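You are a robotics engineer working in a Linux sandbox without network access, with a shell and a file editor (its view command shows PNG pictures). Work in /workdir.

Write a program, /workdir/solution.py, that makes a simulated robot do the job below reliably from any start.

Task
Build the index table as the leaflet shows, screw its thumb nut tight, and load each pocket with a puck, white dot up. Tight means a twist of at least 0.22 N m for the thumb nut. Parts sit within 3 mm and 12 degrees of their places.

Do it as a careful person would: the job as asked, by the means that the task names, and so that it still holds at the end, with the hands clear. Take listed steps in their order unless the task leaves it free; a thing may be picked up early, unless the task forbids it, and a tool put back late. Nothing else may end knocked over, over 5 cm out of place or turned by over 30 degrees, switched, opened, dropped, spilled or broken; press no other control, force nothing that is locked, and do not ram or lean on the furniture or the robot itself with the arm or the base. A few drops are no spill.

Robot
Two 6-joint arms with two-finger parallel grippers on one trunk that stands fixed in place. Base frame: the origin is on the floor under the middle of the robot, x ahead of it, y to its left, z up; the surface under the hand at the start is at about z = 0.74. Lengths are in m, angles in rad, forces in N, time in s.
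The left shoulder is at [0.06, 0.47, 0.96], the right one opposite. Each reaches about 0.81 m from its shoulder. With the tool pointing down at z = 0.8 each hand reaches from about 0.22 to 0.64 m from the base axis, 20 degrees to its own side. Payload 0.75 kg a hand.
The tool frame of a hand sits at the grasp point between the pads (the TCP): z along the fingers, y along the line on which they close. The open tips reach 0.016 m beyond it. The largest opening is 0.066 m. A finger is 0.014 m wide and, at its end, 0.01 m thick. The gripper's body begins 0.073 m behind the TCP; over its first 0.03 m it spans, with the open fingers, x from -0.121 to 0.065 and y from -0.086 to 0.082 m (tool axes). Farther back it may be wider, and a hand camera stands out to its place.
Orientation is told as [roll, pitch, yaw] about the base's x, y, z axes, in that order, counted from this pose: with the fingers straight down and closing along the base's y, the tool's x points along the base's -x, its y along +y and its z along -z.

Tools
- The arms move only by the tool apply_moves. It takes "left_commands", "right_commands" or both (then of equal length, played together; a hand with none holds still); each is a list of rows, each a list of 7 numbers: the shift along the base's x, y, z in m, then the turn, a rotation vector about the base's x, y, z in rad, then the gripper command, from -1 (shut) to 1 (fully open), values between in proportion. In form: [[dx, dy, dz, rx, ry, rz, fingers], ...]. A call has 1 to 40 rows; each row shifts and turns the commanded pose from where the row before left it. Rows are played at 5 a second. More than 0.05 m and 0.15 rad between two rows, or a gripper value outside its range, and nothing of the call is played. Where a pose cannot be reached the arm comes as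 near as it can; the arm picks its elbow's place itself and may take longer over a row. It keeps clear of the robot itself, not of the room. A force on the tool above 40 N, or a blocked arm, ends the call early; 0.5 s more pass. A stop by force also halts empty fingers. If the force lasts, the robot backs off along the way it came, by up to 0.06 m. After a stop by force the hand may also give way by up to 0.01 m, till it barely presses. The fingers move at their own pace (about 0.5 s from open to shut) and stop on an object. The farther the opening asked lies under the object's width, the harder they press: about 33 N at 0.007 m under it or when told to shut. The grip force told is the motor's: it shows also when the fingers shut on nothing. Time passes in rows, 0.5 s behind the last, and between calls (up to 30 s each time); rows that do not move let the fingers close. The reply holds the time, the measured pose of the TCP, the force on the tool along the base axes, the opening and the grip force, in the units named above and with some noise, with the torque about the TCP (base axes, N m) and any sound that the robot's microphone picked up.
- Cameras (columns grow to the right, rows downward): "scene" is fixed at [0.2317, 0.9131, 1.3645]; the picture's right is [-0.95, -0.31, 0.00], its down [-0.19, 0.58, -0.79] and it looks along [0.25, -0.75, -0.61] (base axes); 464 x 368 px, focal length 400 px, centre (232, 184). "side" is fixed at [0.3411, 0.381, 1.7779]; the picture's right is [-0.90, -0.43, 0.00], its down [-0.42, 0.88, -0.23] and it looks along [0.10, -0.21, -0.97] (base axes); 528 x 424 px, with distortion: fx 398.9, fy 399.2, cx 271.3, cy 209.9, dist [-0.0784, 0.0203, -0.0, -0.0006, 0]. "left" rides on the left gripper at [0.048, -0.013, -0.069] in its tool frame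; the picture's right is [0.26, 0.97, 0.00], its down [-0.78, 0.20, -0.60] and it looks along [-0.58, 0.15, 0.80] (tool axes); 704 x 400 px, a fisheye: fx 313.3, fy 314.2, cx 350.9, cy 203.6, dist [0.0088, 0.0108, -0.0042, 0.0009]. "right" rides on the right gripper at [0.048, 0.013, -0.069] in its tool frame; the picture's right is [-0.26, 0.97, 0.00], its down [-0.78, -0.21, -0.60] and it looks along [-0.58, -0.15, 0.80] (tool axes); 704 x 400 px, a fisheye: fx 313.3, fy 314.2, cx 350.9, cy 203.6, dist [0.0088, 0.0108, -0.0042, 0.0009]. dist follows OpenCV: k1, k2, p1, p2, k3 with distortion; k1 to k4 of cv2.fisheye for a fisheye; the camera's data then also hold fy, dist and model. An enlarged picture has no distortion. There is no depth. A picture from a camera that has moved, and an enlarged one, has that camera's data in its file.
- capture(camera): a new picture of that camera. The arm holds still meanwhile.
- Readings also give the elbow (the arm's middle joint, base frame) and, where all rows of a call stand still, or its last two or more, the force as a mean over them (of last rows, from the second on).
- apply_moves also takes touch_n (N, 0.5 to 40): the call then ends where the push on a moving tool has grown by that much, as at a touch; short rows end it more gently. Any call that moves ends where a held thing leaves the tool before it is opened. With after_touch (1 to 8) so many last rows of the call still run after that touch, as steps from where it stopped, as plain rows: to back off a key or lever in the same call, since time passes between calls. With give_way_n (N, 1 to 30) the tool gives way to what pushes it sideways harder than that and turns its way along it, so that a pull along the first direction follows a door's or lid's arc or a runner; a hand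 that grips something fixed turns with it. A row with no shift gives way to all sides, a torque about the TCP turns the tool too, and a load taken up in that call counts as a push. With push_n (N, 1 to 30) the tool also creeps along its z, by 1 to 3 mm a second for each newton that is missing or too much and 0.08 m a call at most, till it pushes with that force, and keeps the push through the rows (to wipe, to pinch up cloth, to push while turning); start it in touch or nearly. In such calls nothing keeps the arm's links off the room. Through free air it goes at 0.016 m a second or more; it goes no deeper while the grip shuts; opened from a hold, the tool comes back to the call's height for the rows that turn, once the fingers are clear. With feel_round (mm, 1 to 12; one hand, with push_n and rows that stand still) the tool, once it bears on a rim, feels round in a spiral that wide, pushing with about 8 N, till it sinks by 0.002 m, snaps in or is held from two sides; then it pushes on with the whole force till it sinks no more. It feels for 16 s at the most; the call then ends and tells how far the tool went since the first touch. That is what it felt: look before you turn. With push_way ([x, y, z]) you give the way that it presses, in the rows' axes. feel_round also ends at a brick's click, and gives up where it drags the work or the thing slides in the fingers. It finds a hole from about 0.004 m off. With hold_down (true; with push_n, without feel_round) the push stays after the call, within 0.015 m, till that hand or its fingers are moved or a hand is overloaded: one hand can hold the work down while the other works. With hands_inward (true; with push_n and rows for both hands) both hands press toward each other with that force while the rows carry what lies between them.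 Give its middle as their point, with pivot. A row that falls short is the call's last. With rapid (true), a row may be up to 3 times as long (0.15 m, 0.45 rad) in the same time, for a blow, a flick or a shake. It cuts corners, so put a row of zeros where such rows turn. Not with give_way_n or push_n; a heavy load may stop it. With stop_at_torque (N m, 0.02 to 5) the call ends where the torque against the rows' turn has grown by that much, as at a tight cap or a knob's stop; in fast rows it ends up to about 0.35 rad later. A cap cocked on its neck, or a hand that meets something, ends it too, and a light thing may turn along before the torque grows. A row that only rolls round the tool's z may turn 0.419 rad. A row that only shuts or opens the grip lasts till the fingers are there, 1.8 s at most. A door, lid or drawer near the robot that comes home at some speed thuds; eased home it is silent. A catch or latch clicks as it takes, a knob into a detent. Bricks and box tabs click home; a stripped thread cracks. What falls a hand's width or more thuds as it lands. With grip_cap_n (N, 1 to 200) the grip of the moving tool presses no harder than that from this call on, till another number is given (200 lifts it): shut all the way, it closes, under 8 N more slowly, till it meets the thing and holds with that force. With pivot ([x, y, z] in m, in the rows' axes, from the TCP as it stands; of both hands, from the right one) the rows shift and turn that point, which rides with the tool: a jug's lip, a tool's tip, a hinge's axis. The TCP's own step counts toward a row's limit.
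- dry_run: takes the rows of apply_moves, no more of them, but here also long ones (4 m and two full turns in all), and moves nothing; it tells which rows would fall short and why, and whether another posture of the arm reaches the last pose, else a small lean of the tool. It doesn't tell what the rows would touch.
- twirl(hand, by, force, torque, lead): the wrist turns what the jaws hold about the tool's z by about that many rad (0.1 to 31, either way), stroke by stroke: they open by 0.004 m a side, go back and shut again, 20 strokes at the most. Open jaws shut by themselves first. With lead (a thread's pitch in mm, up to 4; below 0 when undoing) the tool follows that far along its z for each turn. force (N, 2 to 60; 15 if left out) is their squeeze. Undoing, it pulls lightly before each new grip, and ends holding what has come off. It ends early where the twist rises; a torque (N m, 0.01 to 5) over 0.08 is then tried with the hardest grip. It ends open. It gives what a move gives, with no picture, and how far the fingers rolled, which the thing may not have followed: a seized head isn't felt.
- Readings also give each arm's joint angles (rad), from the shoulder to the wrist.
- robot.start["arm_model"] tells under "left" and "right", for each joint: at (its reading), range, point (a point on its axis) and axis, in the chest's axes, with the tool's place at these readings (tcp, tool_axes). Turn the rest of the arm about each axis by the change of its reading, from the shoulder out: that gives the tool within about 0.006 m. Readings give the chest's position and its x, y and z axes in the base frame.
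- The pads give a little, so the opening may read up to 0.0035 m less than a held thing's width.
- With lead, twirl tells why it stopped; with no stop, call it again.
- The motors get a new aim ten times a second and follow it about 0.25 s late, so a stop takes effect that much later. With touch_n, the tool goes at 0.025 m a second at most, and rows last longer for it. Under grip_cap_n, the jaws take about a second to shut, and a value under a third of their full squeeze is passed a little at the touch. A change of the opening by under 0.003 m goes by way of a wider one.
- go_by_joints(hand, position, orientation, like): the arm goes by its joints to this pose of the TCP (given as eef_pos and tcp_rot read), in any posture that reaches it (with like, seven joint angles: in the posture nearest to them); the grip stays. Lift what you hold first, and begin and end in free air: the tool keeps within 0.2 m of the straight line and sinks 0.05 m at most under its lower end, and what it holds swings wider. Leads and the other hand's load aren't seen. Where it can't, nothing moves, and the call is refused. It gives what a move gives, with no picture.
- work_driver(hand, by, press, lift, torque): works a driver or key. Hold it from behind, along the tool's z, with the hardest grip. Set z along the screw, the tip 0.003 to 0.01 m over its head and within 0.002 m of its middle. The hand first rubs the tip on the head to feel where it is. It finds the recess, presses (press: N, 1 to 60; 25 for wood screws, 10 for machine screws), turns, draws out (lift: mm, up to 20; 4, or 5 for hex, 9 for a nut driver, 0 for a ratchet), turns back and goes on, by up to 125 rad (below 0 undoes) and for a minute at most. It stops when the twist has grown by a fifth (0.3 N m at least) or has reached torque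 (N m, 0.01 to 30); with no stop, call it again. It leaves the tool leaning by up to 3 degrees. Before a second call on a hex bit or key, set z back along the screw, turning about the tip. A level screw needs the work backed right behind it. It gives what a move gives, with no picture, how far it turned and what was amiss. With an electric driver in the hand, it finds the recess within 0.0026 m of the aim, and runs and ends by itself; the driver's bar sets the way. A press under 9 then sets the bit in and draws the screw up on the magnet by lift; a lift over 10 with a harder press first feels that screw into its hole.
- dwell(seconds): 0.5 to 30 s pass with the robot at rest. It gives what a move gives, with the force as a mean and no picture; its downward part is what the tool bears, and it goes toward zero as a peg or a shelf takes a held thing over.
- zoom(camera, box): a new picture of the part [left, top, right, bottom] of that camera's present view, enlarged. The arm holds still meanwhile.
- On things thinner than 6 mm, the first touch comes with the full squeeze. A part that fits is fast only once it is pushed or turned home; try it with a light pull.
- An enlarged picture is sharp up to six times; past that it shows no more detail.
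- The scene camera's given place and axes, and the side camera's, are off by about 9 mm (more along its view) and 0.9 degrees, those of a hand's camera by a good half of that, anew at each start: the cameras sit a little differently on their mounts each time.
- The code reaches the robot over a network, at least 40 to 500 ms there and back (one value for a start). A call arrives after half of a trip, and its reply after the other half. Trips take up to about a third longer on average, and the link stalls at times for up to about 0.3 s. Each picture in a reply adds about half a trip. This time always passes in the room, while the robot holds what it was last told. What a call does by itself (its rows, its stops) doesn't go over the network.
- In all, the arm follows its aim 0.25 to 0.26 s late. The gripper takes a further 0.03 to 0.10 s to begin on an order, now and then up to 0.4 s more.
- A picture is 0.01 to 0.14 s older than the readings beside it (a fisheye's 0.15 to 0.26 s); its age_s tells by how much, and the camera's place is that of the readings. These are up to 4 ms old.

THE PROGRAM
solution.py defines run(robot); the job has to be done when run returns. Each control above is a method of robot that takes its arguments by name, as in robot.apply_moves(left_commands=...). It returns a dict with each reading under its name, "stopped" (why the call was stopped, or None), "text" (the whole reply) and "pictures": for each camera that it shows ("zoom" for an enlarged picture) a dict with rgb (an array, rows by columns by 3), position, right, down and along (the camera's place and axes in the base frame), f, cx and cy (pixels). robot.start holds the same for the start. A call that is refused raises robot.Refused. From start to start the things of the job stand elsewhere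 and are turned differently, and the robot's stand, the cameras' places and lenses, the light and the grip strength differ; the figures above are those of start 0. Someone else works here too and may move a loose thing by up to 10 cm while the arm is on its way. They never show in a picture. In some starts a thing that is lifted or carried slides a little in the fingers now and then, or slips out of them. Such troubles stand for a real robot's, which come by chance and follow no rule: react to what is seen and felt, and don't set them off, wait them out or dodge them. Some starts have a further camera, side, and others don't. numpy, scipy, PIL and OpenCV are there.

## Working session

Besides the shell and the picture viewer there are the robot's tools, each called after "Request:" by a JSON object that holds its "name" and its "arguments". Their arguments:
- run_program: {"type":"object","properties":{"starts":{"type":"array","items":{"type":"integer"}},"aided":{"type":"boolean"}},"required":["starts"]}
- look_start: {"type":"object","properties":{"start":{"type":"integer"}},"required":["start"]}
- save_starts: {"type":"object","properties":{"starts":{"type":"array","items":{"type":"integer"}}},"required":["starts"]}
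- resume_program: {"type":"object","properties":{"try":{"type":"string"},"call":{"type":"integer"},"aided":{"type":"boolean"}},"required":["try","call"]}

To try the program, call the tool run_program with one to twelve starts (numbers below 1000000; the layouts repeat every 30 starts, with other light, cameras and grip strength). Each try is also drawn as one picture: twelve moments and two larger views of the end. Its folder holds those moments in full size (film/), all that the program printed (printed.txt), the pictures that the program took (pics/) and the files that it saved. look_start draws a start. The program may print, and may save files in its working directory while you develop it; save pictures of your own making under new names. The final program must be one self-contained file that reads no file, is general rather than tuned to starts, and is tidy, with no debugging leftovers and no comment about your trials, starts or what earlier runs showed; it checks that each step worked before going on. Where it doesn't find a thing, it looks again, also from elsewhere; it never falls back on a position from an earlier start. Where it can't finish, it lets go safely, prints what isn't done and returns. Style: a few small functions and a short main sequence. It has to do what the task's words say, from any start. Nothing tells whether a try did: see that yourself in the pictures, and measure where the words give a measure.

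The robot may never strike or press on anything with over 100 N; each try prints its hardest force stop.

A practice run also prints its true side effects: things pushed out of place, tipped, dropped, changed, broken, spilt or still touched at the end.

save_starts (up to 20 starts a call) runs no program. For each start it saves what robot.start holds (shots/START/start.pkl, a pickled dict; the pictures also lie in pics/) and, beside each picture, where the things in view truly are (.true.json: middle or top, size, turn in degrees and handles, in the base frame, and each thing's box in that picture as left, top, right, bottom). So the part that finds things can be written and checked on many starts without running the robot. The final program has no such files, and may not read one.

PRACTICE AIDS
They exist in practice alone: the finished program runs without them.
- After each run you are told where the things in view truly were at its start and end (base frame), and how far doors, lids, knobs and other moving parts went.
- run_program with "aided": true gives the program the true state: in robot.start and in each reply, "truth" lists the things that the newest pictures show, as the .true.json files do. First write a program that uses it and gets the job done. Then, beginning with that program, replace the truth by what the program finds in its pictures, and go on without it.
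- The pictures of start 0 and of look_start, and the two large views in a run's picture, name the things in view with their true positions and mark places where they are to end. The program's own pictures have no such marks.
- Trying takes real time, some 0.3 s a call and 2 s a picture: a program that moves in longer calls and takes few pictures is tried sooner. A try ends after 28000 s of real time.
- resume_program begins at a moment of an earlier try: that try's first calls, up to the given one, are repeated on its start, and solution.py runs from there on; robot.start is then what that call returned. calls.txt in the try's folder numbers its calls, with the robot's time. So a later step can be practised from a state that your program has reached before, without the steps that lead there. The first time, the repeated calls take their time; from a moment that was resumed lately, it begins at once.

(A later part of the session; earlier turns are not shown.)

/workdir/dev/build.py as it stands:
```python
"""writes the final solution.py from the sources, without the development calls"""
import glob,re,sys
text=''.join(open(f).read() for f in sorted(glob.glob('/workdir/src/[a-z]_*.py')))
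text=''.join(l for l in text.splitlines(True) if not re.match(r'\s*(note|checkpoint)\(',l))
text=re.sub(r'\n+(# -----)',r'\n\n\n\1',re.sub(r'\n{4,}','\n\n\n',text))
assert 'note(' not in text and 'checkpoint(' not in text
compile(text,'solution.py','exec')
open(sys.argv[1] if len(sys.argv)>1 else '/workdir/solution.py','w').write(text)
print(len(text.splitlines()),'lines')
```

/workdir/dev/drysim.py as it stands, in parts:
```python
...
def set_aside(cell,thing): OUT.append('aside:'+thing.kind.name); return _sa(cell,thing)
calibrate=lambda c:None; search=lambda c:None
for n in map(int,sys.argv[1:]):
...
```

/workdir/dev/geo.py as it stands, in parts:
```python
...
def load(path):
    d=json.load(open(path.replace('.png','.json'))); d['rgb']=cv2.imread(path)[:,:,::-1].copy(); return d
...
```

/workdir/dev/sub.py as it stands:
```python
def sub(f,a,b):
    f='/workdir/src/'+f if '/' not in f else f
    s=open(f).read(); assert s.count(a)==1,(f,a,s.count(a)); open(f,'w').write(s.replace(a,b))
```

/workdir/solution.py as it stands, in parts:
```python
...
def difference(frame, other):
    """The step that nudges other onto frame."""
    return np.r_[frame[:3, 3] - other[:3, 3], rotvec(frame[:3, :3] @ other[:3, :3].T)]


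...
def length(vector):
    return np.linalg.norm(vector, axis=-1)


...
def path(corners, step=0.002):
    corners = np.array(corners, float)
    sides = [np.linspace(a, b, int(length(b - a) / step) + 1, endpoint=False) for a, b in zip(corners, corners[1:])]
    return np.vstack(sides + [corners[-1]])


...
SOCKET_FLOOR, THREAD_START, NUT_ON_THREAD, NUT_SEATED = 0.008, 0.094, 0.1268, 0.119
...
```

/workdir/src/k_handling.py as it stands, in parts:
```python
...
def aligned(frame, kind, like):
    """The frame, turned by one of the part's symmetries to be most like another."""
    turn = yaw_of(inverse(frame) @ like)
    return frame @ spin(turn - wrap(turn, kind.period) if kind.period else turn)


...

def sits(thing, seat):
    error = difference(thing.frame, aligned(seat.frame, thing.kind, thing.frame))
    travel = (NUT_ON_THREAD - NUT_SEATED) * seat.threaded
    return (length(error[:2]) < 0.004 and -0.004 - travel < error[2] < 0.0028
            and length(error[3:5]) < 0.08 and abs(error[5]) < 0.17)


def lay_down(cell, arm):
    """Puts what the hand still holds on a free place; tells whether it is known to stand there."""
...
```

View /workdir/runs/038_start76/film.png

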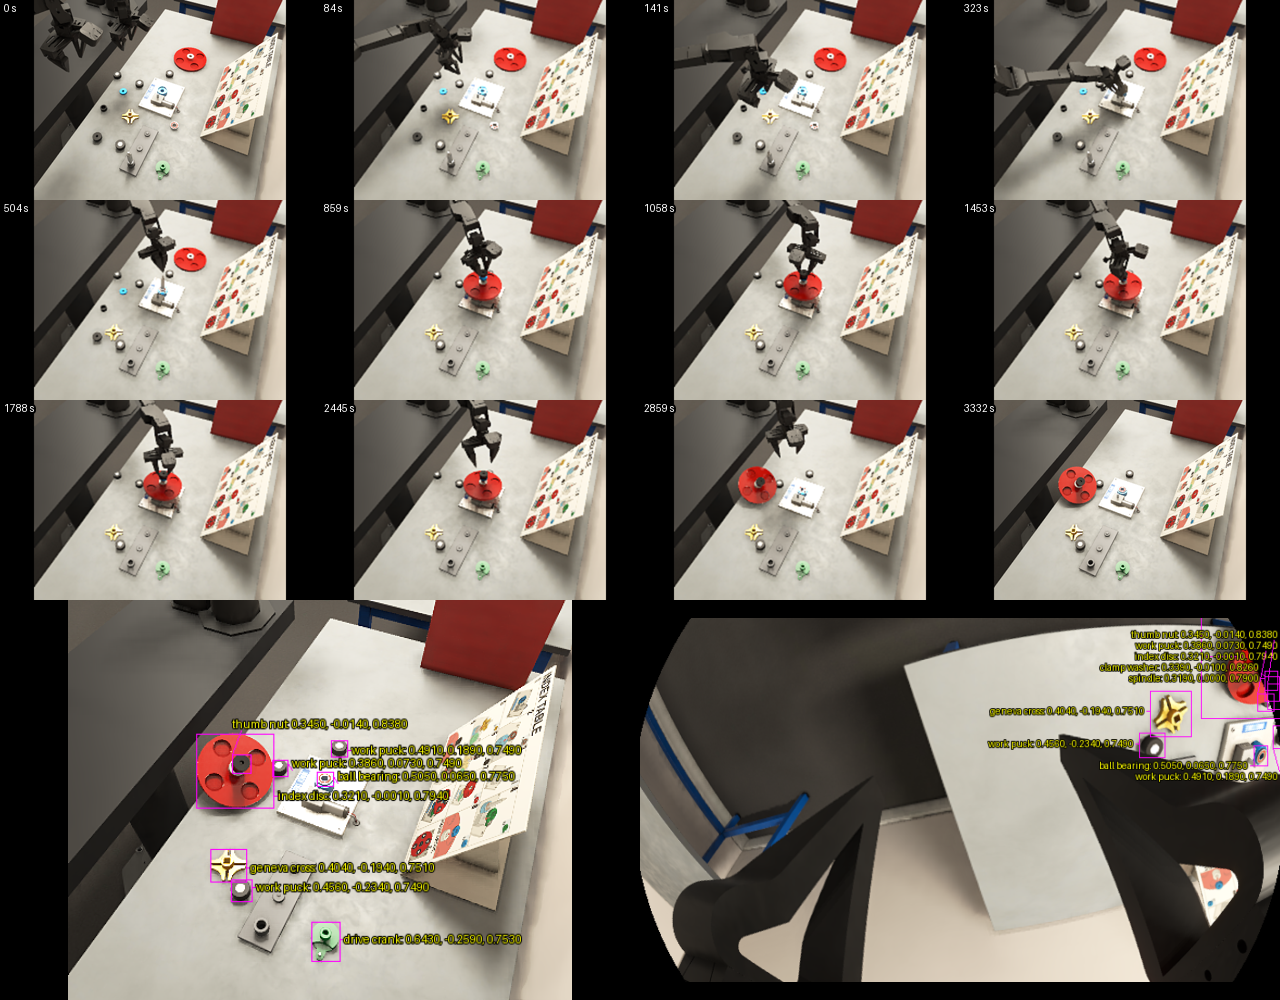

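```bash
cd /workdir; python3 - <<'EOF'
import sys; sys.path.insert(0,'dev')
from sub import sub
sub('k_handling.py','''def sits(thing, seat):
    error = difference(thing.frame, aligned(seat.frame, thing.kind, thing.frame))
    travel = (NUT_ON_THREAD - NUT_SEATED) * seat.threaded
    return (length(error[:2]) < 0.004 and -0.004 - travel < error[2] < 0.0028
            and length(error[3:5]) < 0.08 and abs(error[5]) < 0.17)
''','''def sits(thing, seat):
    """Whether a thing is in its seat. A nut on the spindle always is, for lifting it would lift the stack."""
    error = difference(thing.frame, aligned(seat.frame, thing.kind, thing.frame))
    if seat.threaded:
        return length(error[:2]) < 0.012 and abs(error[2]) < 0.015
    return (length(error[:2]) < 0.004 and -0.004 < error[2] < 0.0028
            and length(error[3:5]) < 0.08 and abs(error[5]) < 0.17)
''')
EOF
sed -i 's/^calibrate=lambda c:None; search=lambda c:None/calibrate=lambda c:None; search=lambda c:None; off_centre=lambda *a:0/' dev/drysim.py; python3 dev/drysim.py 16 2>&1 | tail -n 3; python3 dev/build.py; python3 dev/lint.py solution.py; sed -n '/^def off_centre/,/^def stroke(/p' solution.py
```

```text
16 bearing:r0.6(2.4) bearing:l0.1(0.6) spindle:r0.6(2.3) crank:r0.4(2.2) cross:l0.5(2.7) sleeve:l0.3(1.4) disc:l0.2(0.9) washer:l0.2(1.0) nut:r0.0(0.0) nut:l0.3(2.9) stroke:l0.3(2.4) puck:l0.3(1.7) puck:l0.3(1.6) puck:l0.4(4.8) puck:r0.4(2.0) strokes 20 48s
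2062 lines
def off_centre(cell, arm, axis):
    """How far the held nut is beside the washer's middle, as seen; beside the axis if the washer is not seen."""
    measure_held(cell, arm)
    nut = upright(*(arm.tool() @ cell.hold)[:3, 3])
    washer, match = fit_part(zoom_on(arm, NUT, nut), UNDER_NUT, [nut], 0.006, [0.003, 0.003, 0.001, 0.01, 0.01, 0.01])
    return apart(nut, washer if match > 0.45 else axis)


def start_thread(cell, arm, axis):
    """Turns the held nut by one stroke under a light push, so that its thread takes; back again if it strays."""
    tool, angle = arm.tool(), swing_room(cell, arm, axis)
    orbit(arm, axis, tool, -angle, force=2.0)
    arm.relax()
    if off_centre(cell, arm, axis) > 0.0025:
        orbit(arm, axis, about(axis, -angle) @ tool, angle + 0.2)
        raise Trouble('the nut has missed its thread')


def stroke(cell, arm, axis, twists):
```

Request:
{"name": "run_program", "arguments": {"starts": [20,21,22,23,24,25,26,27,28,29]}}

```text
start 20: the program ran to its end; ended at 1460 s after 669 calls; force stops 0; side effects: none; picture: runs/039_start20/film.png
truly, at the start (base frame, m): ball bearing middle [0.598, 0.21, 0.753], turned -129.0 degrees; spindle middle [0.524, -0.158, 0.803], turned -91.0 degrees; geneva cross middle [0.383, -0.011, 0.751], turned 26.0 degrees; drive crank middle [0.413, -0.164, 0.753], turned -57.0 degrees; spacer sleeve middle [0.311, 0.212, 0.748], turned 2.0 degrees; index disc middle [0.547, 0.453, 0.754], turned 68.0 degrees; clamp washer middle [0.284, -0.088, 0.744], turned 82.0 degrees; work puck middle [0.349, 0.326, 0.749], turned -2.0 degrees; work puck middle [0.406, 0.605, 0.749], turned -54.0 degrees; work puck middle [0.386, 0.181, 0.749], turned 34.0 degrees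; work puck middle [0.405, 0.258, 0.749], turned 133.0 degrees; thumb nut middle [0.659, -0.095, 0.75], turned 84.0 degrees; peg board middle [0.525, -0.09, 0.754], turned -91.0 degrees
truly, at the end (base frame, m): ball bearing middle [0.505, 0.215, 0.775], turned 146.0 degrees; spindle middle [0.505, 0.215, 0.812], turned 42.0 degrees; geneva cross middle [0.505, 0.215, 0.796], turned 45.0 degrees; drive crank middle [0.506, 0.156, 0.793], turned -86.0 degrees; spacer sleeve middle [0.505, 0.215, 0.815], turned 18.0 degrees; index disc middle [0.505, 0.215, 0.837], turned 39.0 degrees; clamp washer middle [0.504, 0.215, 0.855], turned 114.0 degrees; work puck middle [0.5, 0.16, 0.837], turned 100.0 degrees; work puck middle [0.449, 0.221, 0.837], turned -104.0 degrees; work puck middle [0.56, 0.209, 0.837], turned 13.0 degrees; work puck middle [0.511, 0.27, 0.837], turned 111.0 degrees; thumb nut middle [0.505, 0.215, 0.869], turned 25.0 degrees
the left arm ended its move early: stopped in row 12 (left hand): the held thing left the tool; the commanded pose is now the measured one

start 21: the program ran to its end; ended at 1567 s after 818 calls; force stops 0; side effects: none; picture: runs/039_start21/film.png
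truly, at the start (base frame, m): ball bearing middle [0.437, 0.07, 0.757], turned 19.0 degrees; spindle middle [0.553, -0.266, 0.803], turned -81.0 degrees; geneva cross middle [0.347, -0.063, 0.751], turned -66.0 degrees; drive crank middle [0.38, -0.274, 0.753], turned 26.0 degrees; spacer sleeve middle [0.625, 0.084, 0.748], turned -127.0 degrees; index disc middle [0.569, 0.332, 0.754], turned -1.0 degrees; clamp washer middle [0.442, -0.054, 0.75], turned -122.0 degrees; work puck middle [0.406, 0.253, 0.749], turned 159.0 degrees; work puck middle [0.303, 0.139, 0.749], turned 56.0 degrees; work puck middle [0.425, 0.332, 0.749], turned 147.0 degrees; work puck middle [0.612, 0.146, 0.749], turned -152.0 degrees; thumb nut middle [0.634, -0.285, 0.75], turned -34.0 degrees; peg board middle [0.542, -0.198, 0.754], turned -81.0 degrees
truly, at the end (base frame, m): ball bearing middle [0.505, 0.065, 0.775], turned 0.0 degrees; spindle middle [0.505, 0.065, 0.812], turned -48.0 degrees; geneva cross middle [0.505, 0.065, 0.796], turned -44.0 degrees; drive crank middle [0.505, 0.006, 0.793], turned -89.0 degrees; spacer sleeve middle [0.505, 0.065, 0.815], turned -120.0 degrees; index disc middle [0.505, 0.065, 0.837], turned -51.0 degrees; clamp washer middle [0.505, 0.065, 0.855], turned -114.0 degrees; work puck middle [0.45, 0.07, 0.837], turned 152.0 degrees; work puck middle [0.562, 0.059, 0.837], turned -76.0 degrees; work puck middle [0.5, 0.008, 0.837], turned 97.0 degrees; work puck middle [0.511, 0.12, 0.837], turned 135.0 degrees; thumb nut middle [0.505, 0.065, 0.869], turned 83.0 degrees
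the right arm ended its move early: stopped in row 7 (right hand): the held thing left the tool; the commanded pose is now the measured one
the work puck is no longer where it was

start 22: the program ran to its end; ended at 1308 s after 672 calls; force stops 0; side effects: none; picture: runs/039_start22/film.png
truly, at the start (base frame, m): ball bearing middle [0.453, 0.28, 0.745], turned -42.0 degrees; spindle middle [0.669, -0.096, 0.803], turned -77.0 degrees; geneva cross middle [0.433, 0.093, 0.751], turned 162.0 degrees; drive crank middle [0.604, -0.198, 0.753], turned 169.0 degrees; spacer sleeve middle [0.401, 0.001, 0.748], turned 157.0 degrees; index disc middle [0.559, 0.453, 0.754], turned -74.0 degrees; clamp washer middle [0.374, 0.231, 0.744], turned 10.0 degrees; work puck middle [0.369, 0.612, 0.749], turned -126.0 degrees; work puck middle [0.327, 0.416, 0.749], turned 179.0 degrees; work puck middle [0.724, 0.285, 0.749], turned 129.0 degrees; work puck middle [0.384, 0.313, 0.749], turned 123.0 degrees; thumb nut middle [0.701, 0.172, 0.75], turned -166.0 degrees; peg board middle [0.654, -0.029, 0.754], turned -77.0 degrees
truly, at the end (base frame, m): ball bearing middle [0.555, 0.265, 0.775], turned -105.0 degrees; spindle middle [0.555, 0.265, 0.812], turned 40.0 degrees; geneva cross middle [0.555, 0.265, 0.796], turned -137.0 degrees; drive crank middle [0.555, 0.207, 0.793], turned -85.0 degrees; spacer sleeve middle [0.555, 0.266, 0.815], turned -178.0 degrees; index disc middle [0.555, 0.265, 0.837], turned -144.0 degrees; clamp washer middle [0.555, 0.266, 0.855], turned 61.0 degrees; work puck middle [0.5, 0.273, 0.837], turned -166.0 degrees; work puck middle [0.547, 0.21, 0.837], turned 129.0 degrees; work puck middle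 [0.565, 0.321, 0.837], turned 59.0 degrees; work puck middle [0.609, 0.257, 0.837], turned 161.0 degrees; thumb nut middle [0.555, 0.265, 0.869], turned 2.0 degrees
the spindle is not seen where it was put

start 23: the program ran to its end; ended at 1243 s after 639 calls; force stops 0; side effects: none; picture: runs/039_start23/film.png
truly, at the start (base frame, m): ball bearing middle [0.312, -0.076, 0.745], turned -36.0 degrees; spindle middle [0.578, -0.26, 0.803], turned -73.0 degrees; geneva cross middle [0.627, 0.026, 0.751], turned 65.0 degrees; drive crank middle [0.434, -0.058, 0.753], turned 140.0 degrees; spacer sleeve middle [0.345, -0.15, 0.748], turned -125.0 degrees; index disc middle [0.505, 0.428, 0.754], turned -68.0 degrees; clamp washer middle [0.407, 0.143, 0.744], turned 108.0 degrees; work puck middle [0.451, 0.278, 0.749], turned 101.0 degrees; work puck middle [0.315, 0.352, 0.749], turned 166.0 degrees; work puck middle [0.369, 0.246, 0.749], turned -116.0 degrees; work puck middle [0.324, 0.131, 0.749], turned 98.0 degrees; thumb nut middle [0.327, 0.055, 0.75], turned -178.0 degrees; peg board middle [0.557, -0.195, 0.754], turned -73.0 degrees
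truly, at the end (base frame, m): ball bearing middle [0.505, 0.115, 0.775], turned -46.0 degrees; spindle middle [0.505, 0.115, 0.812], turned -137.0 degrees; geneva cross middle [0.505, 0.115, 0.796], turned 136.0 degrees; drive crank middle [0.505, 0.056, 0.793], turned -86.0 degrees; spacer sleeve middle [0.504, 0.116, 0.815], turned -95.0 degrees; index disc middle [0.505, 0.115, 0.837], turned -141.0 degrees; clamp washer middle [0.505, 0.116, 0.855], turned 80.0 degrees; work puck middle [0.56, 0.11, 0.837], turned -159.0 degrees; work puck middle [0.511, 0.171, 0.837], turned 106.0 degrees; work puck middle [0.448, 0.121, 0.837], turned -113.0 degrees; work puck middle [0.5, 0.06, 0.837], turned 82.0 degrees; thumb nut middle [0.505, 0.115, 0.869], turned 6.0 degrees
the left arm ended its move early: out of reach

start 24: the program ran to its end; ended at 1730 s after 747 calls; force stops 0; side effects: none; picture: runs/039_start24/film.png
truly, at the start (base frame, m): ball bearing middle [0.364, 0.178, 0.745], turned 19.0 degrees; spindle middle [0.635, -0.156, 0.803], turned -86.0 degrees; geneva cross middle [0.494, -0.044, 0.751], turned -102.0 degrees; drive crank middle [0.417, -0.148, 0.753], turned -153.0 degrees; spacer sleeve middle [0.423, 0.126, 0.748], turned 131.0 degrees; index disc middle [0.618, 0.477, 0.754], turned -62.0 degrees; clamp washer middle [0.465, -0.229, 0.744], turned -95.0 degrees; work puck middle [0.415, 0.49, 0.749], turned -57.0 degrees; work puck middle [0.404, -0.007, 0.749], turned 180.0 degrees; work puck middle [0.43, 0.263, 0.749], turned -20.0 degrees; work puck middle [0.669, 0.274, 0.749], turned -96.0 degrees; thumb nut middle [0.358, -0.068, 0.75], turned -139.0 degrees; peg board middle [0.631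, -0.088, 0.754], turned -86.0 degrees
truly, at the end (base frame, m): ball bearing middle [0.555, 0.165, 0.775], turned 128.0 degrees; spindle middle [0.555, 0.165, 0.812], turned 45.0 degrees; geneva cross middle [0.555, 0.165, 0.796], turned -42.0 degrees; drive crank middle [0.555, 0.106, 0.793], turned -88.0 degrees; spacer sleeve middle [0.555, 0.165, 0.815], turned 140.0 degrees; index disc middle [0.555, 0.165, 0.837], turned -138.0 degrees; clamp washer middle [0.554, 0.166, 0.855], turned -40.0 degrees; work puck middle [0.559, 0.221, 0.837], turned -126.0 degrees; work puck middle [0.553, 0.109, 0.837], turned -179.0 degrees; work puck middle [0.61, 0.163, 0.837], turned 60.0 degrees; work puck middle [0.499, 0.169, 0.837], turned -54.0 degrees; thumb nut middle [0.555, 0.165, 0.869], turned -41.0 degrees

start 25: the program ran to its end; ended at 1383 s after 654 calls; force stops 0; side effects: none; picture: runs/039_start25/film.png
truly, at the start (base frame, m): ball bearing middle [0.485, 0.204, 0.757], turned -173.0 degrees; spindle middle [0.548, -0.173, 0.803], turned -89.0 degrees; geneva cross middle [0.393, -0.145, 0.751], turned -156.0 degrees; drive crank middle [0.646, -0.244, 0.753], turned 12.0 degrees; spacer sleeve middle [0.569, 0.032, 0.748], turned 152.0 degrees; index disc middle [0.559, 0.375, 0.754], turned 94.0 degrees; clamp washer middle [0.314, 0.038, 0.744], turned 84.0 degrees; work puck middle [0.33, 0.307, 0.749], turned 102.0 degrees; work puck middle [0.575, 0.536, 0.749], turned -96.0 degrees; work puck middle [0.324, 0.204, 0.749], turned 151.0 degrees; work puck middle [0.323, 0.104, 0.749], turned -39.0 degrees; thumb nut middle [0.408, 0.076, 0.75], turned 49.0 degrees; peg board middle [0.547, -0.105, 0.754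], turned -89.0 degrees
truly, at the end (base frame, m): ball bearing middle [0.505, 0.165, 0.775], turned 174.0 degrees; spindle middle [0.505, 0.165, 0.812], turned 39.0 degrees; drive crank middle [0.505, 0.106, 0.793], turned -89.0 degrees; spacer sleeve middle [0.504, 0.165, 0.815], turned -54.0 degrees; index disc middle [0.505, 0.165, 0.837], turned 36.0 degrees; clamp washer middle [0.505, 0.166, 0.855], turned 93.0 degrees; work puck middle [0.497, 0.111, 0.837], turned 71.0 degrees; work puck middle [0.449, 0.173, 0.837], turned -136.0 degrees; work puck middle [0.513, 0.221, 0.837], turned 126.0 degrees; work puck middle [0.56, 0.157, 0.837], turned -10.0 degrees; thumb nut middle [0.505, 0.165, 0.869], turned 140.0 degrees
the drive crank has slid in the fingers
the geneva cross is no longer where it was

start 26: the program ran to its end; ended at 1513 s after 720 calls; force stops 0; side effects: none; picture: runs/039_start26/film.png
truly, at the start (base frame, m): ball bearing middle [0.611, -0.291, 0.745], turned 86.0 degrees; spindle middle [0.519, -0.222, 0.803], turned -89.0 degrees; geneva cross middle [0.371, -0.131, 0.751], turned -77.0 degrees; drive crank middle [0.422, -0.244, 0.753], turned -109.0 degrees; spacer sleeve middle [0.343, -0.284, 0.748], turned -158.0 degrees; index disc middle [0.482, 0.373, 0.754], turned 100.0 degrees; clamp washer middle [0.276, -0.101, 0.744], turned 160.0 degrees; work puck middle [0.33, 0.277, 0.749], turned -7.0 degrees; work puck middle [0.345, 0.504, 0.749], turned 107.0 degrees; work puck middle [0.344, 0.078, 0.749], turned 64.0 degrees; work puck middle [0.278, -0.024, 0.749], turned 86.0 degrees; thumb nut middle [0.363, -0.013, 0.75], turned -157.0 degrees; peg board middle [0.518, -0.154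, 0.754], turned -89.0 degrees
truly, at the end (base frame, m): ball bearing middle [0.505, 0.115, 0.775], turned 128.0 degrees; spindle middle [0.505, 0.115, 0.812], turned -136.0 degrees; geneva cross middle [0.505, 0.115, 0.796], turned -43.0 degrees; drive crank middle [0.505, 0.056, 0.793], turned -88.0 degrees; spacer sleeve middle [0.505, 0.116, 0.815], turned -98.0 degrees; index disc middle [0.505, 0.115, 0.837], turned 41.0 degrees; clamp washer middle [0.505, 0.115, 0.855], turned -168.0 degrees; work puck middle [0.449, 0.118, 0.837], turned 5.0 degrees; work puck middle [0.509, 0.17, 0.837], turned 18.0 degrees; work puck middle [0.561, 0.111, 0.837], turned 6.0 degrees; work puck middle [0.5, 0.061, 0.837], turned 97.0 degrees; thumb nut middle [0.505, 0.115, 0.869], turned -119.0 degrees

start 27: the program ran to its end; ended at 1447 s after 765 calls; force stops 0; side effects: none; picture: runs/039_start27/film.png
truly, at the start (base frame, m): ball bearing middle [0.486, -0.306, 0.745], turned -59.0 degrees; spindle middle [0.559, -0.176, 0.803], turned -91.0 degrees; geneva cross middle [0.394, -0.153, 0.751], turned -93.0 degrees; drive crank middle [0.389, -0.047, 0.753], turned -82.0 degrees; spacer sleeve middle [0.473, -0.069, 0.748], turned 126.0 degrees; index disc middle [0.525, 0.297, 0.754], turned -141.0 degrees; clamp washer middle [0.56, 0.101, 0.756], turned 79.0 degrees; work puck middle [0.287, 0.295, 0.749], turned 23.0 degrees; work puck middle [0.325, 0.365, 0.749], turned -125.0 degrees; work puck middle [0.279, 0.163, 0.749], turned 43.0 degrees; work puck middle [0.339, 0.231, 0.749], turned 76.0 degrees; thumb nut middle [0.403, 0.039, 0.75], turned 82.0 degrees; peg board middle [0.56, -0.108, 0.754], turned -91.0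 degrees
truly, at the end (base frame, m): ball bearing middle [0.505, 0.115, 0.775], turned -29.0 degrees; spindle middle [0.505, 0.115, 0.812], turned -141.0 degrees; geneva cross middle [0.505, 0.115, 0.796], turned -47.0 degrees; drive crank middle [0.505, 0.056, 0.793], turned -86.0 degrees; spacer sleeve middle [0.505, 0.115, 0.815], turned 143.0 degrees; index disc middle [0.505, 0.115, 0.837], turned -144.0 degrees; clamp washer middle [0.505, 0.115, 0.855], turned 84.0 degrees; work puck middle [0.495, 0.059, 0.837], turned -14.0 degrees; work puck middle [0.448, 0.124, 0.837], turned -134.0 degrees; work puck middle [0.56, 0.105, 0.837], turned -100.0 degrees; work puck middle [0.514, 0.169, 0.837], turned 34.0 degrees; thumb nut middle [0.505, 0.115, 0.869], turned 107.0 degrees
the right arm ended its move early: stopped in row 7 (right hand): the held thing left the tool; the commanded pose is now the measured one

start 28: the program ran to its end; ended at 1429 s after 700 calls; force stops 0; side effects: none; picture: runs/039_start28/film.png
truly, at the start (base frame, m): ball bearing middle [0.377, -0.112, 0.745], turned 61.0 degrees; spindle middle [0.598, -0.12, 0.803], turned -72.0 degrees; geneva cross middle [0.375, 0.107, 0.751], turned -82.0 degrees; drive crank middle [0.535, -0.235, 0.753], turned -172.0 degrees; spacer sleeve middle [0.414, -0.002, 0.748], turned 169.0 degrees; index disc middle [0.56, 0.424, 0.754], turned -11.0 degrees; clamp washer middle [0.277, -0.026, 0.744], turned 93.0 degrees; work puck middle [0.412, 0.266, 0.749], turned 66.0 degrees; work puck middle [0.615, 0.183, 0.749], turned -85.0 degrees; work puck middle [0.389, 0.489, 0.749], turned -147.0 degrees; work puck middle [0.299, 0.477, 0.749], turned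 126.0 degrees; thumb nut middle [0.285, 0.059, 0.75], turned -112.0 degrees; peg board middle [0.577, -0.055, 0.754], turned -72.0 degrees
truly, at the end (base frame, m): spindle middle [0.505, 0.165, 0.812], turned 43.0 degrees; geneva cross middle [0.505, 0.165, 0.796], turned -44.0 degrees; drive crank middle [0.505, 0.106, 0.793], turned -88.0 degrees; spacer sleeve middle [0.505, 0.165, 0.815], turned -83.0 degrees; index disc middle [0.505, 0.165, 0.837], turned -51.0 degrees; clamp washer middle [0.505, 0.165, 0.855], turned 126.0 degrees; work puck middle [0.509, 0.22, 0.837], turned 45.0 degrees; work puck middle [0.559, 0.16, 0.837], turned -19.0 degrees; work puck middle [0.5, 0.108, 0.837], turned 153.0 degrees; work puck middle [0.45, 0.17, 0.837], turned 99.0 degrees; thumb nut middle [0.505, 0.165, 0.869], turned 90.0 degrees
the work puck was not gripped

start 29: the program ran to its end; ended at 1360 s after 666 calls; force stops 0; side effects: none; picture: runs/039_start29/film.png
truly, at the start (base frame, m): ball bearing middle [0.453, 0.218, 0.757], turned -60.0 degrees; spindle middle [0.566, -0.015, 0.803], turned -103.0 degrees; geneva cross middle [0.409, 0.095, 0.751], turned -178.0 degrees; drive crank middle [0.459, -0.073, 0.753], turned 59.0 degrees; spacer sleeve middle [0.451, 0.373, 0.748], turned -55.0 degrees; index disc middle [0.548, 0.528, 0.754], turned -114.0 degrees; clamp washer middle [0.578, -0.153, 0.744], turned 118.0 degrees; work puck middle [0.296, 0.505, 0.749], turned 142.0 degrees; work puck middle [0.312, 0.193, 0.749], turned -134.0 degrees; work puck middle [0.513, 0.361, 0.749], turned -51.0 degrees; work puck middle [0.642, 0.284, 0.749], turned 48.0 degrees; thumb nut middle [0.356, 0.374, 0.75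], turned 161.0 degrees; peg board middle [0.581, 0.051, 0.754], turned -103.0 degrees
truly, at the end (base frame, m): ball bearing middle [0.505, 0.265, 0.775], turned -137.0 degrees; spindle middle [0.505, 0.265, 0.812], turned 131.0 degrees; geneva cross middle [0.505, 0.265, 0.796], turned -136.0 degrees; drive crank middle [0.506, 0.206, 0.793], turned -87.0 degrees; spacer sleeve middle [0.505, 0.265, 0.815], turned -167.0 degrees; index disc middle [0.505, 0.265, 0.837], turned -143.0 degrees; clamp washer middle [0.504, 0.265, 0.855], turned 168.0 degrees; work puck middle [0.45, 0.273, 0.837], turned 102.0 degrees; work puck middle [0.512, 0.319, 0.837], turned -155.0 degrees; work puck middle [0.56, 0.257, 0.837], turned 36.0 degrees; work puck middle [0.498, 0.209, 0.837], turned -11.0 degrees; thumb nut middle [0.505, 0.265, 0.869], turned -44.0 degrees
```

```bash
cd /workdir; cp solution.py dev/backup/solution_039.py; cp -r src dev/backup/src_039; ls runs/039_start20/film; cat runs/039_start2*/printed.txt | grep -c Stopped; python3 - <<'EOF'
import glob,cv2,numpy as np
ims=[]
for s in range(20,30):
    f=sorted(glob.glob(f'runs/039_start{s}/pics/*_zoom.png'))
    im=cv2.imread(f'runs/039_start{s}/film.png')[600:1000,68:572]
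    im=im.copy(); cv2.putText(im,str(s),(5,28),0,1,(0,255,255),2); ims.append(im)
ims+= [np.zeros_like(ims[0])]*2
cv2.imwrite('/tmp/a.png',np.vstack([np.hstack(ims[i:i+4]) for i in (0,4,8)]))
EOF
```

```text
00_0s.png
01_45s.png
02_98s.png
03_143s.png
04_215s.png
05_355s.png
06_490s.png
07_761s.png
08_898s.png
09_1051s.png
10_1297s.png
11_1460s.png
0
```

View /tmp/a.png

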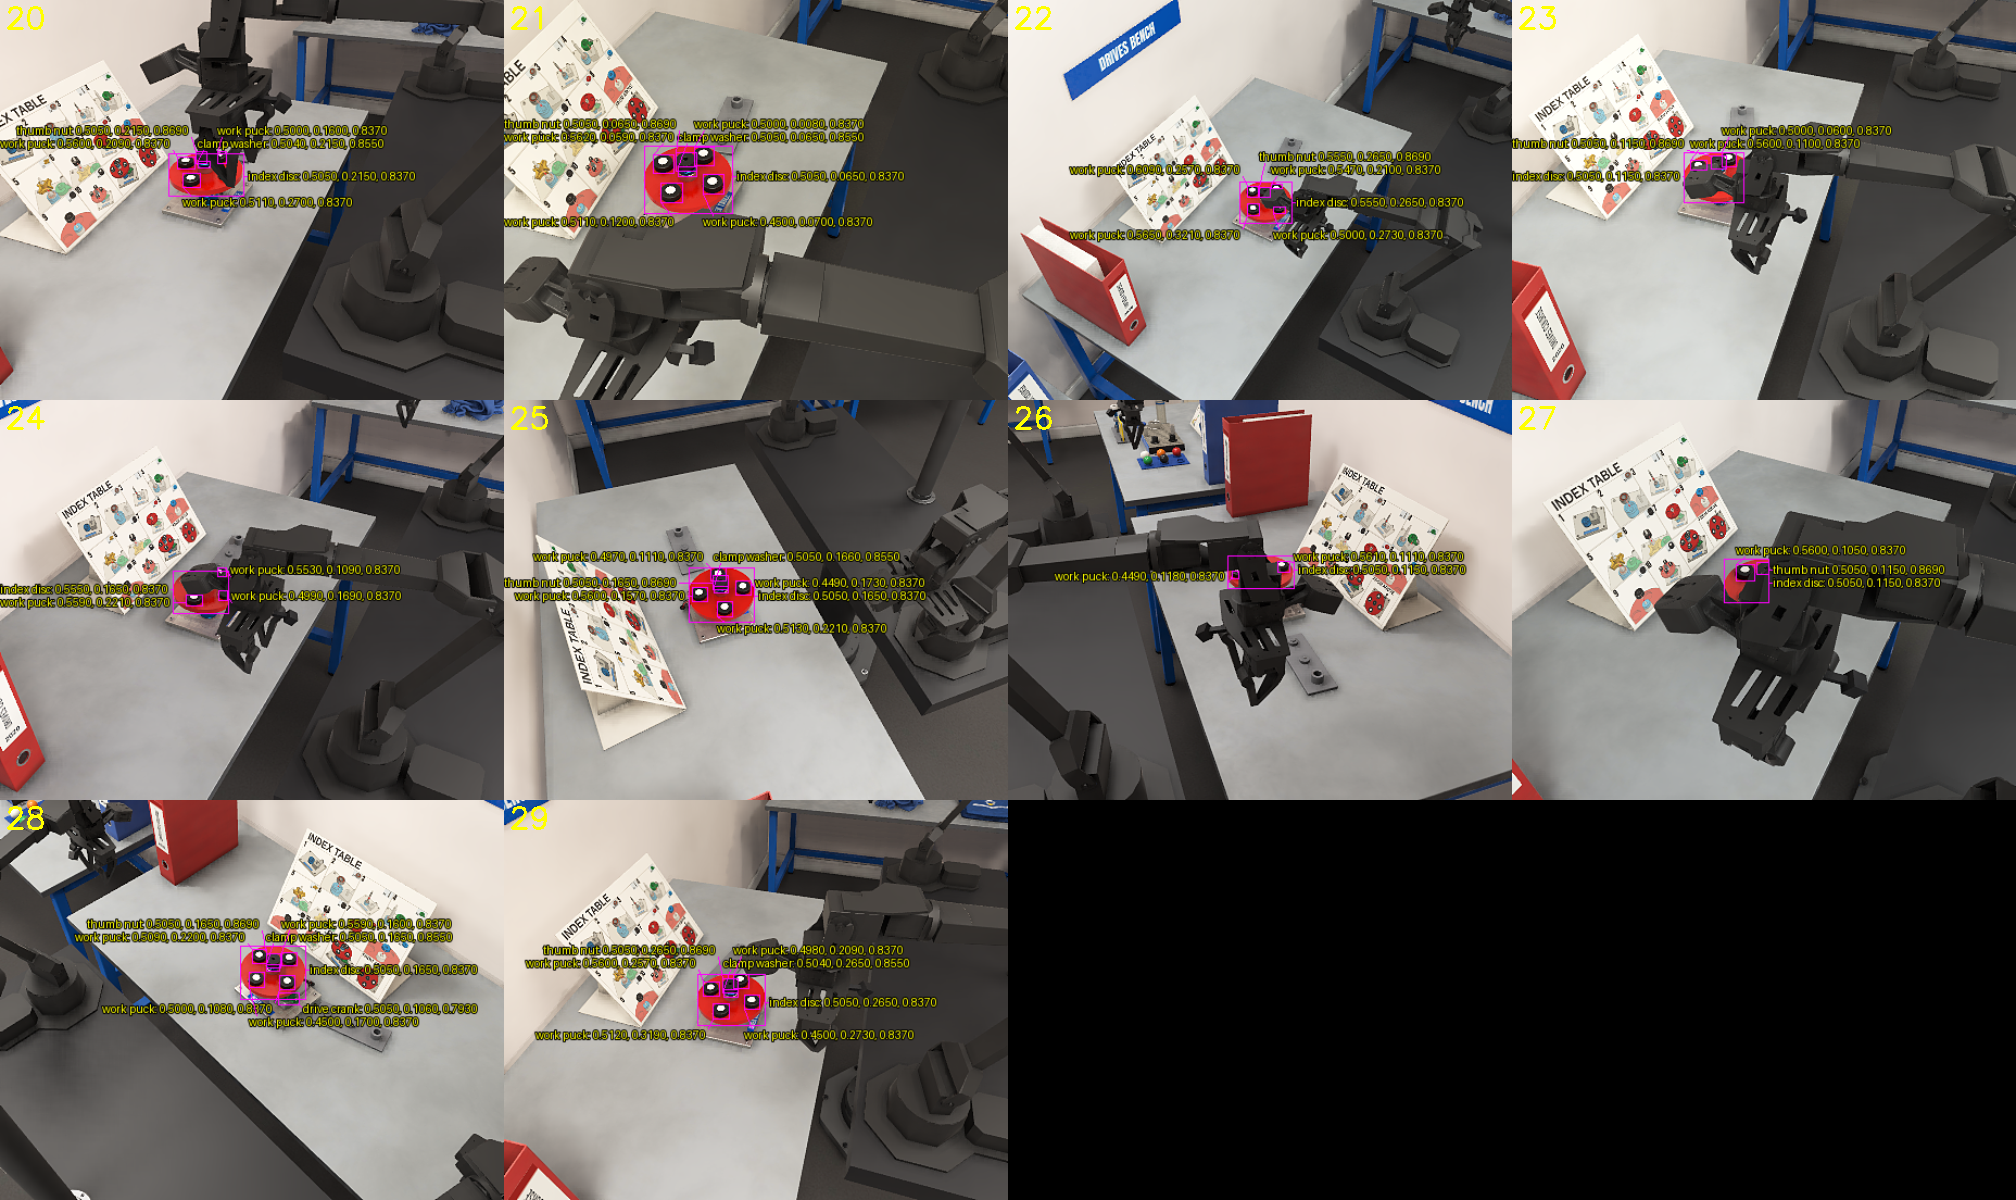

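```bash
cd /workdir; python3 - <<'EOF'
import glob,cv2,json,numpy as np
def num(f): return int(f.split('/')[-1].split('_')[0])
ims=[]
def add(f,t):
    im=cv2.resize(cv2.imread(f),(380,380)); cv2.putText(im,t,(5,26),0,.8,(0,255,255),2); ims.append(im)
for s in (20,23,24,26,27):
    fs=sorted(glob.glob(f'runs/039_start{s}/pics/*_zoom.png'),key=num)
    red=lambda f:(lambda i:((i[...,2]>1.8*i[...,1])&(i[...,2]>70)).mean())(cv2.imread(f).astype(float))
    wide=[f for f in fs[-12:] if json.load(open(f[:-3]+'json'))['f']<0.62*json.load(open(fs[-1][:-3]+'json'))['f'] and red(f)>.2]
    add(wide[-1],f'{s}: before last puck'); add(fs[-1],f'{s}: last puck')
for s in (25,28):
    fl=sorted(glob.glob(f'runs/039_start{s}/film/*.png')); 
    for f in fl[5:8] if s==25 else fl[4:6]: add(f,f'{s} '+f.split('_')[-1])
cv2.imwrite('/tmp/a.png',np.vstack([np.hstack(ims[i:i+5]) for i in (0,5,10)]))
EOF
```

```text
(no output)
```

View /tmp/a.png

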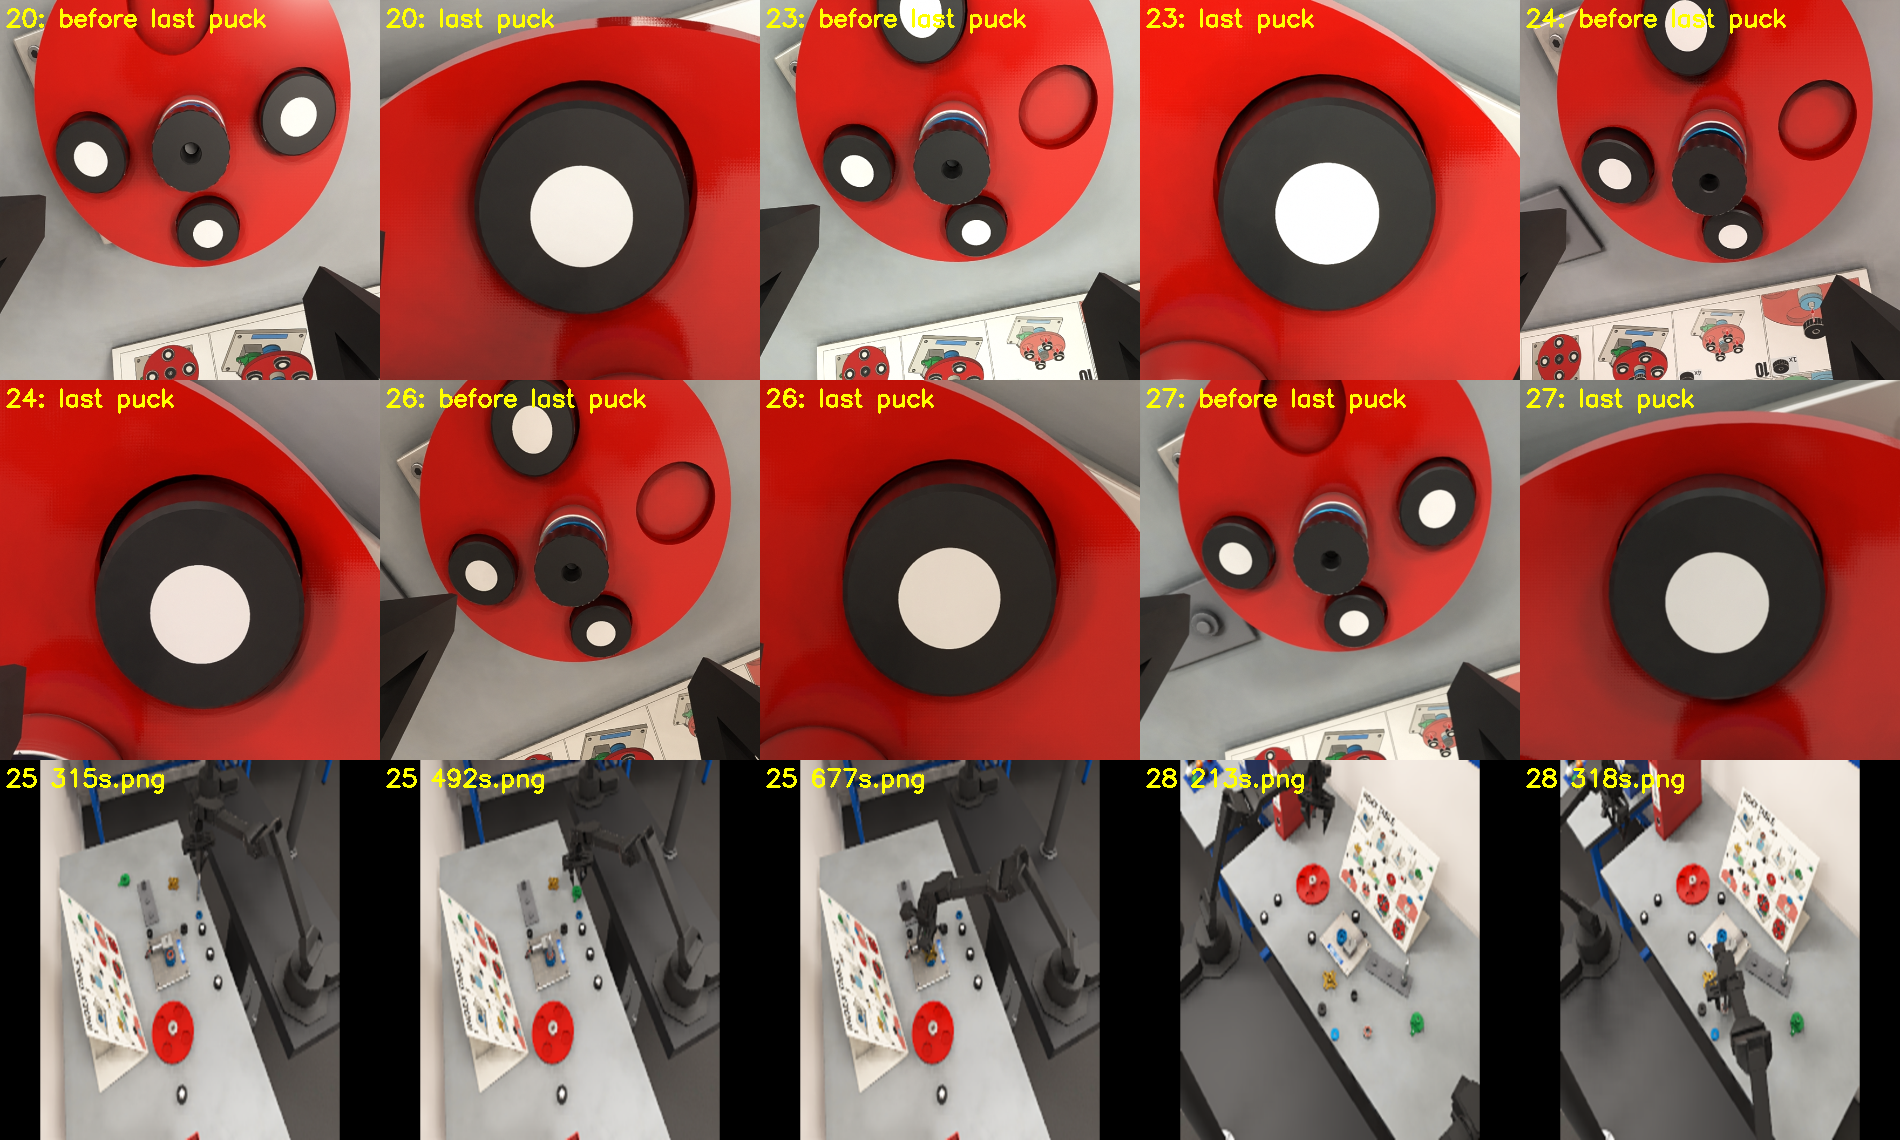

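```bash
cd /workdir && cmp solution.py dev/backup/solution_039.py && echo same && python3 -m py_compile solution.py && wc -l solution.py && grep -nE "open\(|truth|pickle|imwrite|np\.load|np\.save" solution.py | head; tail -40 solution.py
```

```text
same
2062 solution.py
            if in_the_way(cell, fresh[0], seats):
                set_aside(cell, fresh[0])


def load_pocket(cell, number):
    """Measures the disc and puts a puck into one of its pockets."""
    disc = cell.all(DISC)[0]
    found = look_for(cell, DISC, disc.frame)
    if found is None:
        raise Trouble('the disc is not seen')
    disc.frame = upright(*found[:2, 3], disc.frame[2, 3], yaw_of(found))
    fit(cell, PUCK, Seat(pose(apply(disc.frame @ spin(number * TURN / 4), (*POCKET, POCKET_FLOOR))), (POCKET_DEPTH,)))


def build(cell, steps):
    """Does the steps and strikes each off the list when it is done."""
    calibrate(cell)
    search(cell)
    seats = stack_seats(cell.base)
    make_room(cell, seats)
    if missing(cell):
        search(cell)
        make_room(cell, seats)
    while steps:
        if steps[0] is PUCK:
            load_pocket(cell, len(steps))
        elif steps[0] is NUT:
            tighten(cell, seats[NUT])
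        else:
            fit(cell, steps[0], seats[steps[0]])
        steps.pop(0)


def run(robot):
    cell, steps = Cell(robot), [kind for kind in KINDS for _ in range(kind.count)]
    try:
        build(cell, steps)
    except Exception as trouble:
        print(f'Stopped, because {trouble}. Not done:', ', '.join(kind.name for kind in steps))
    clear_hands(cell)
```

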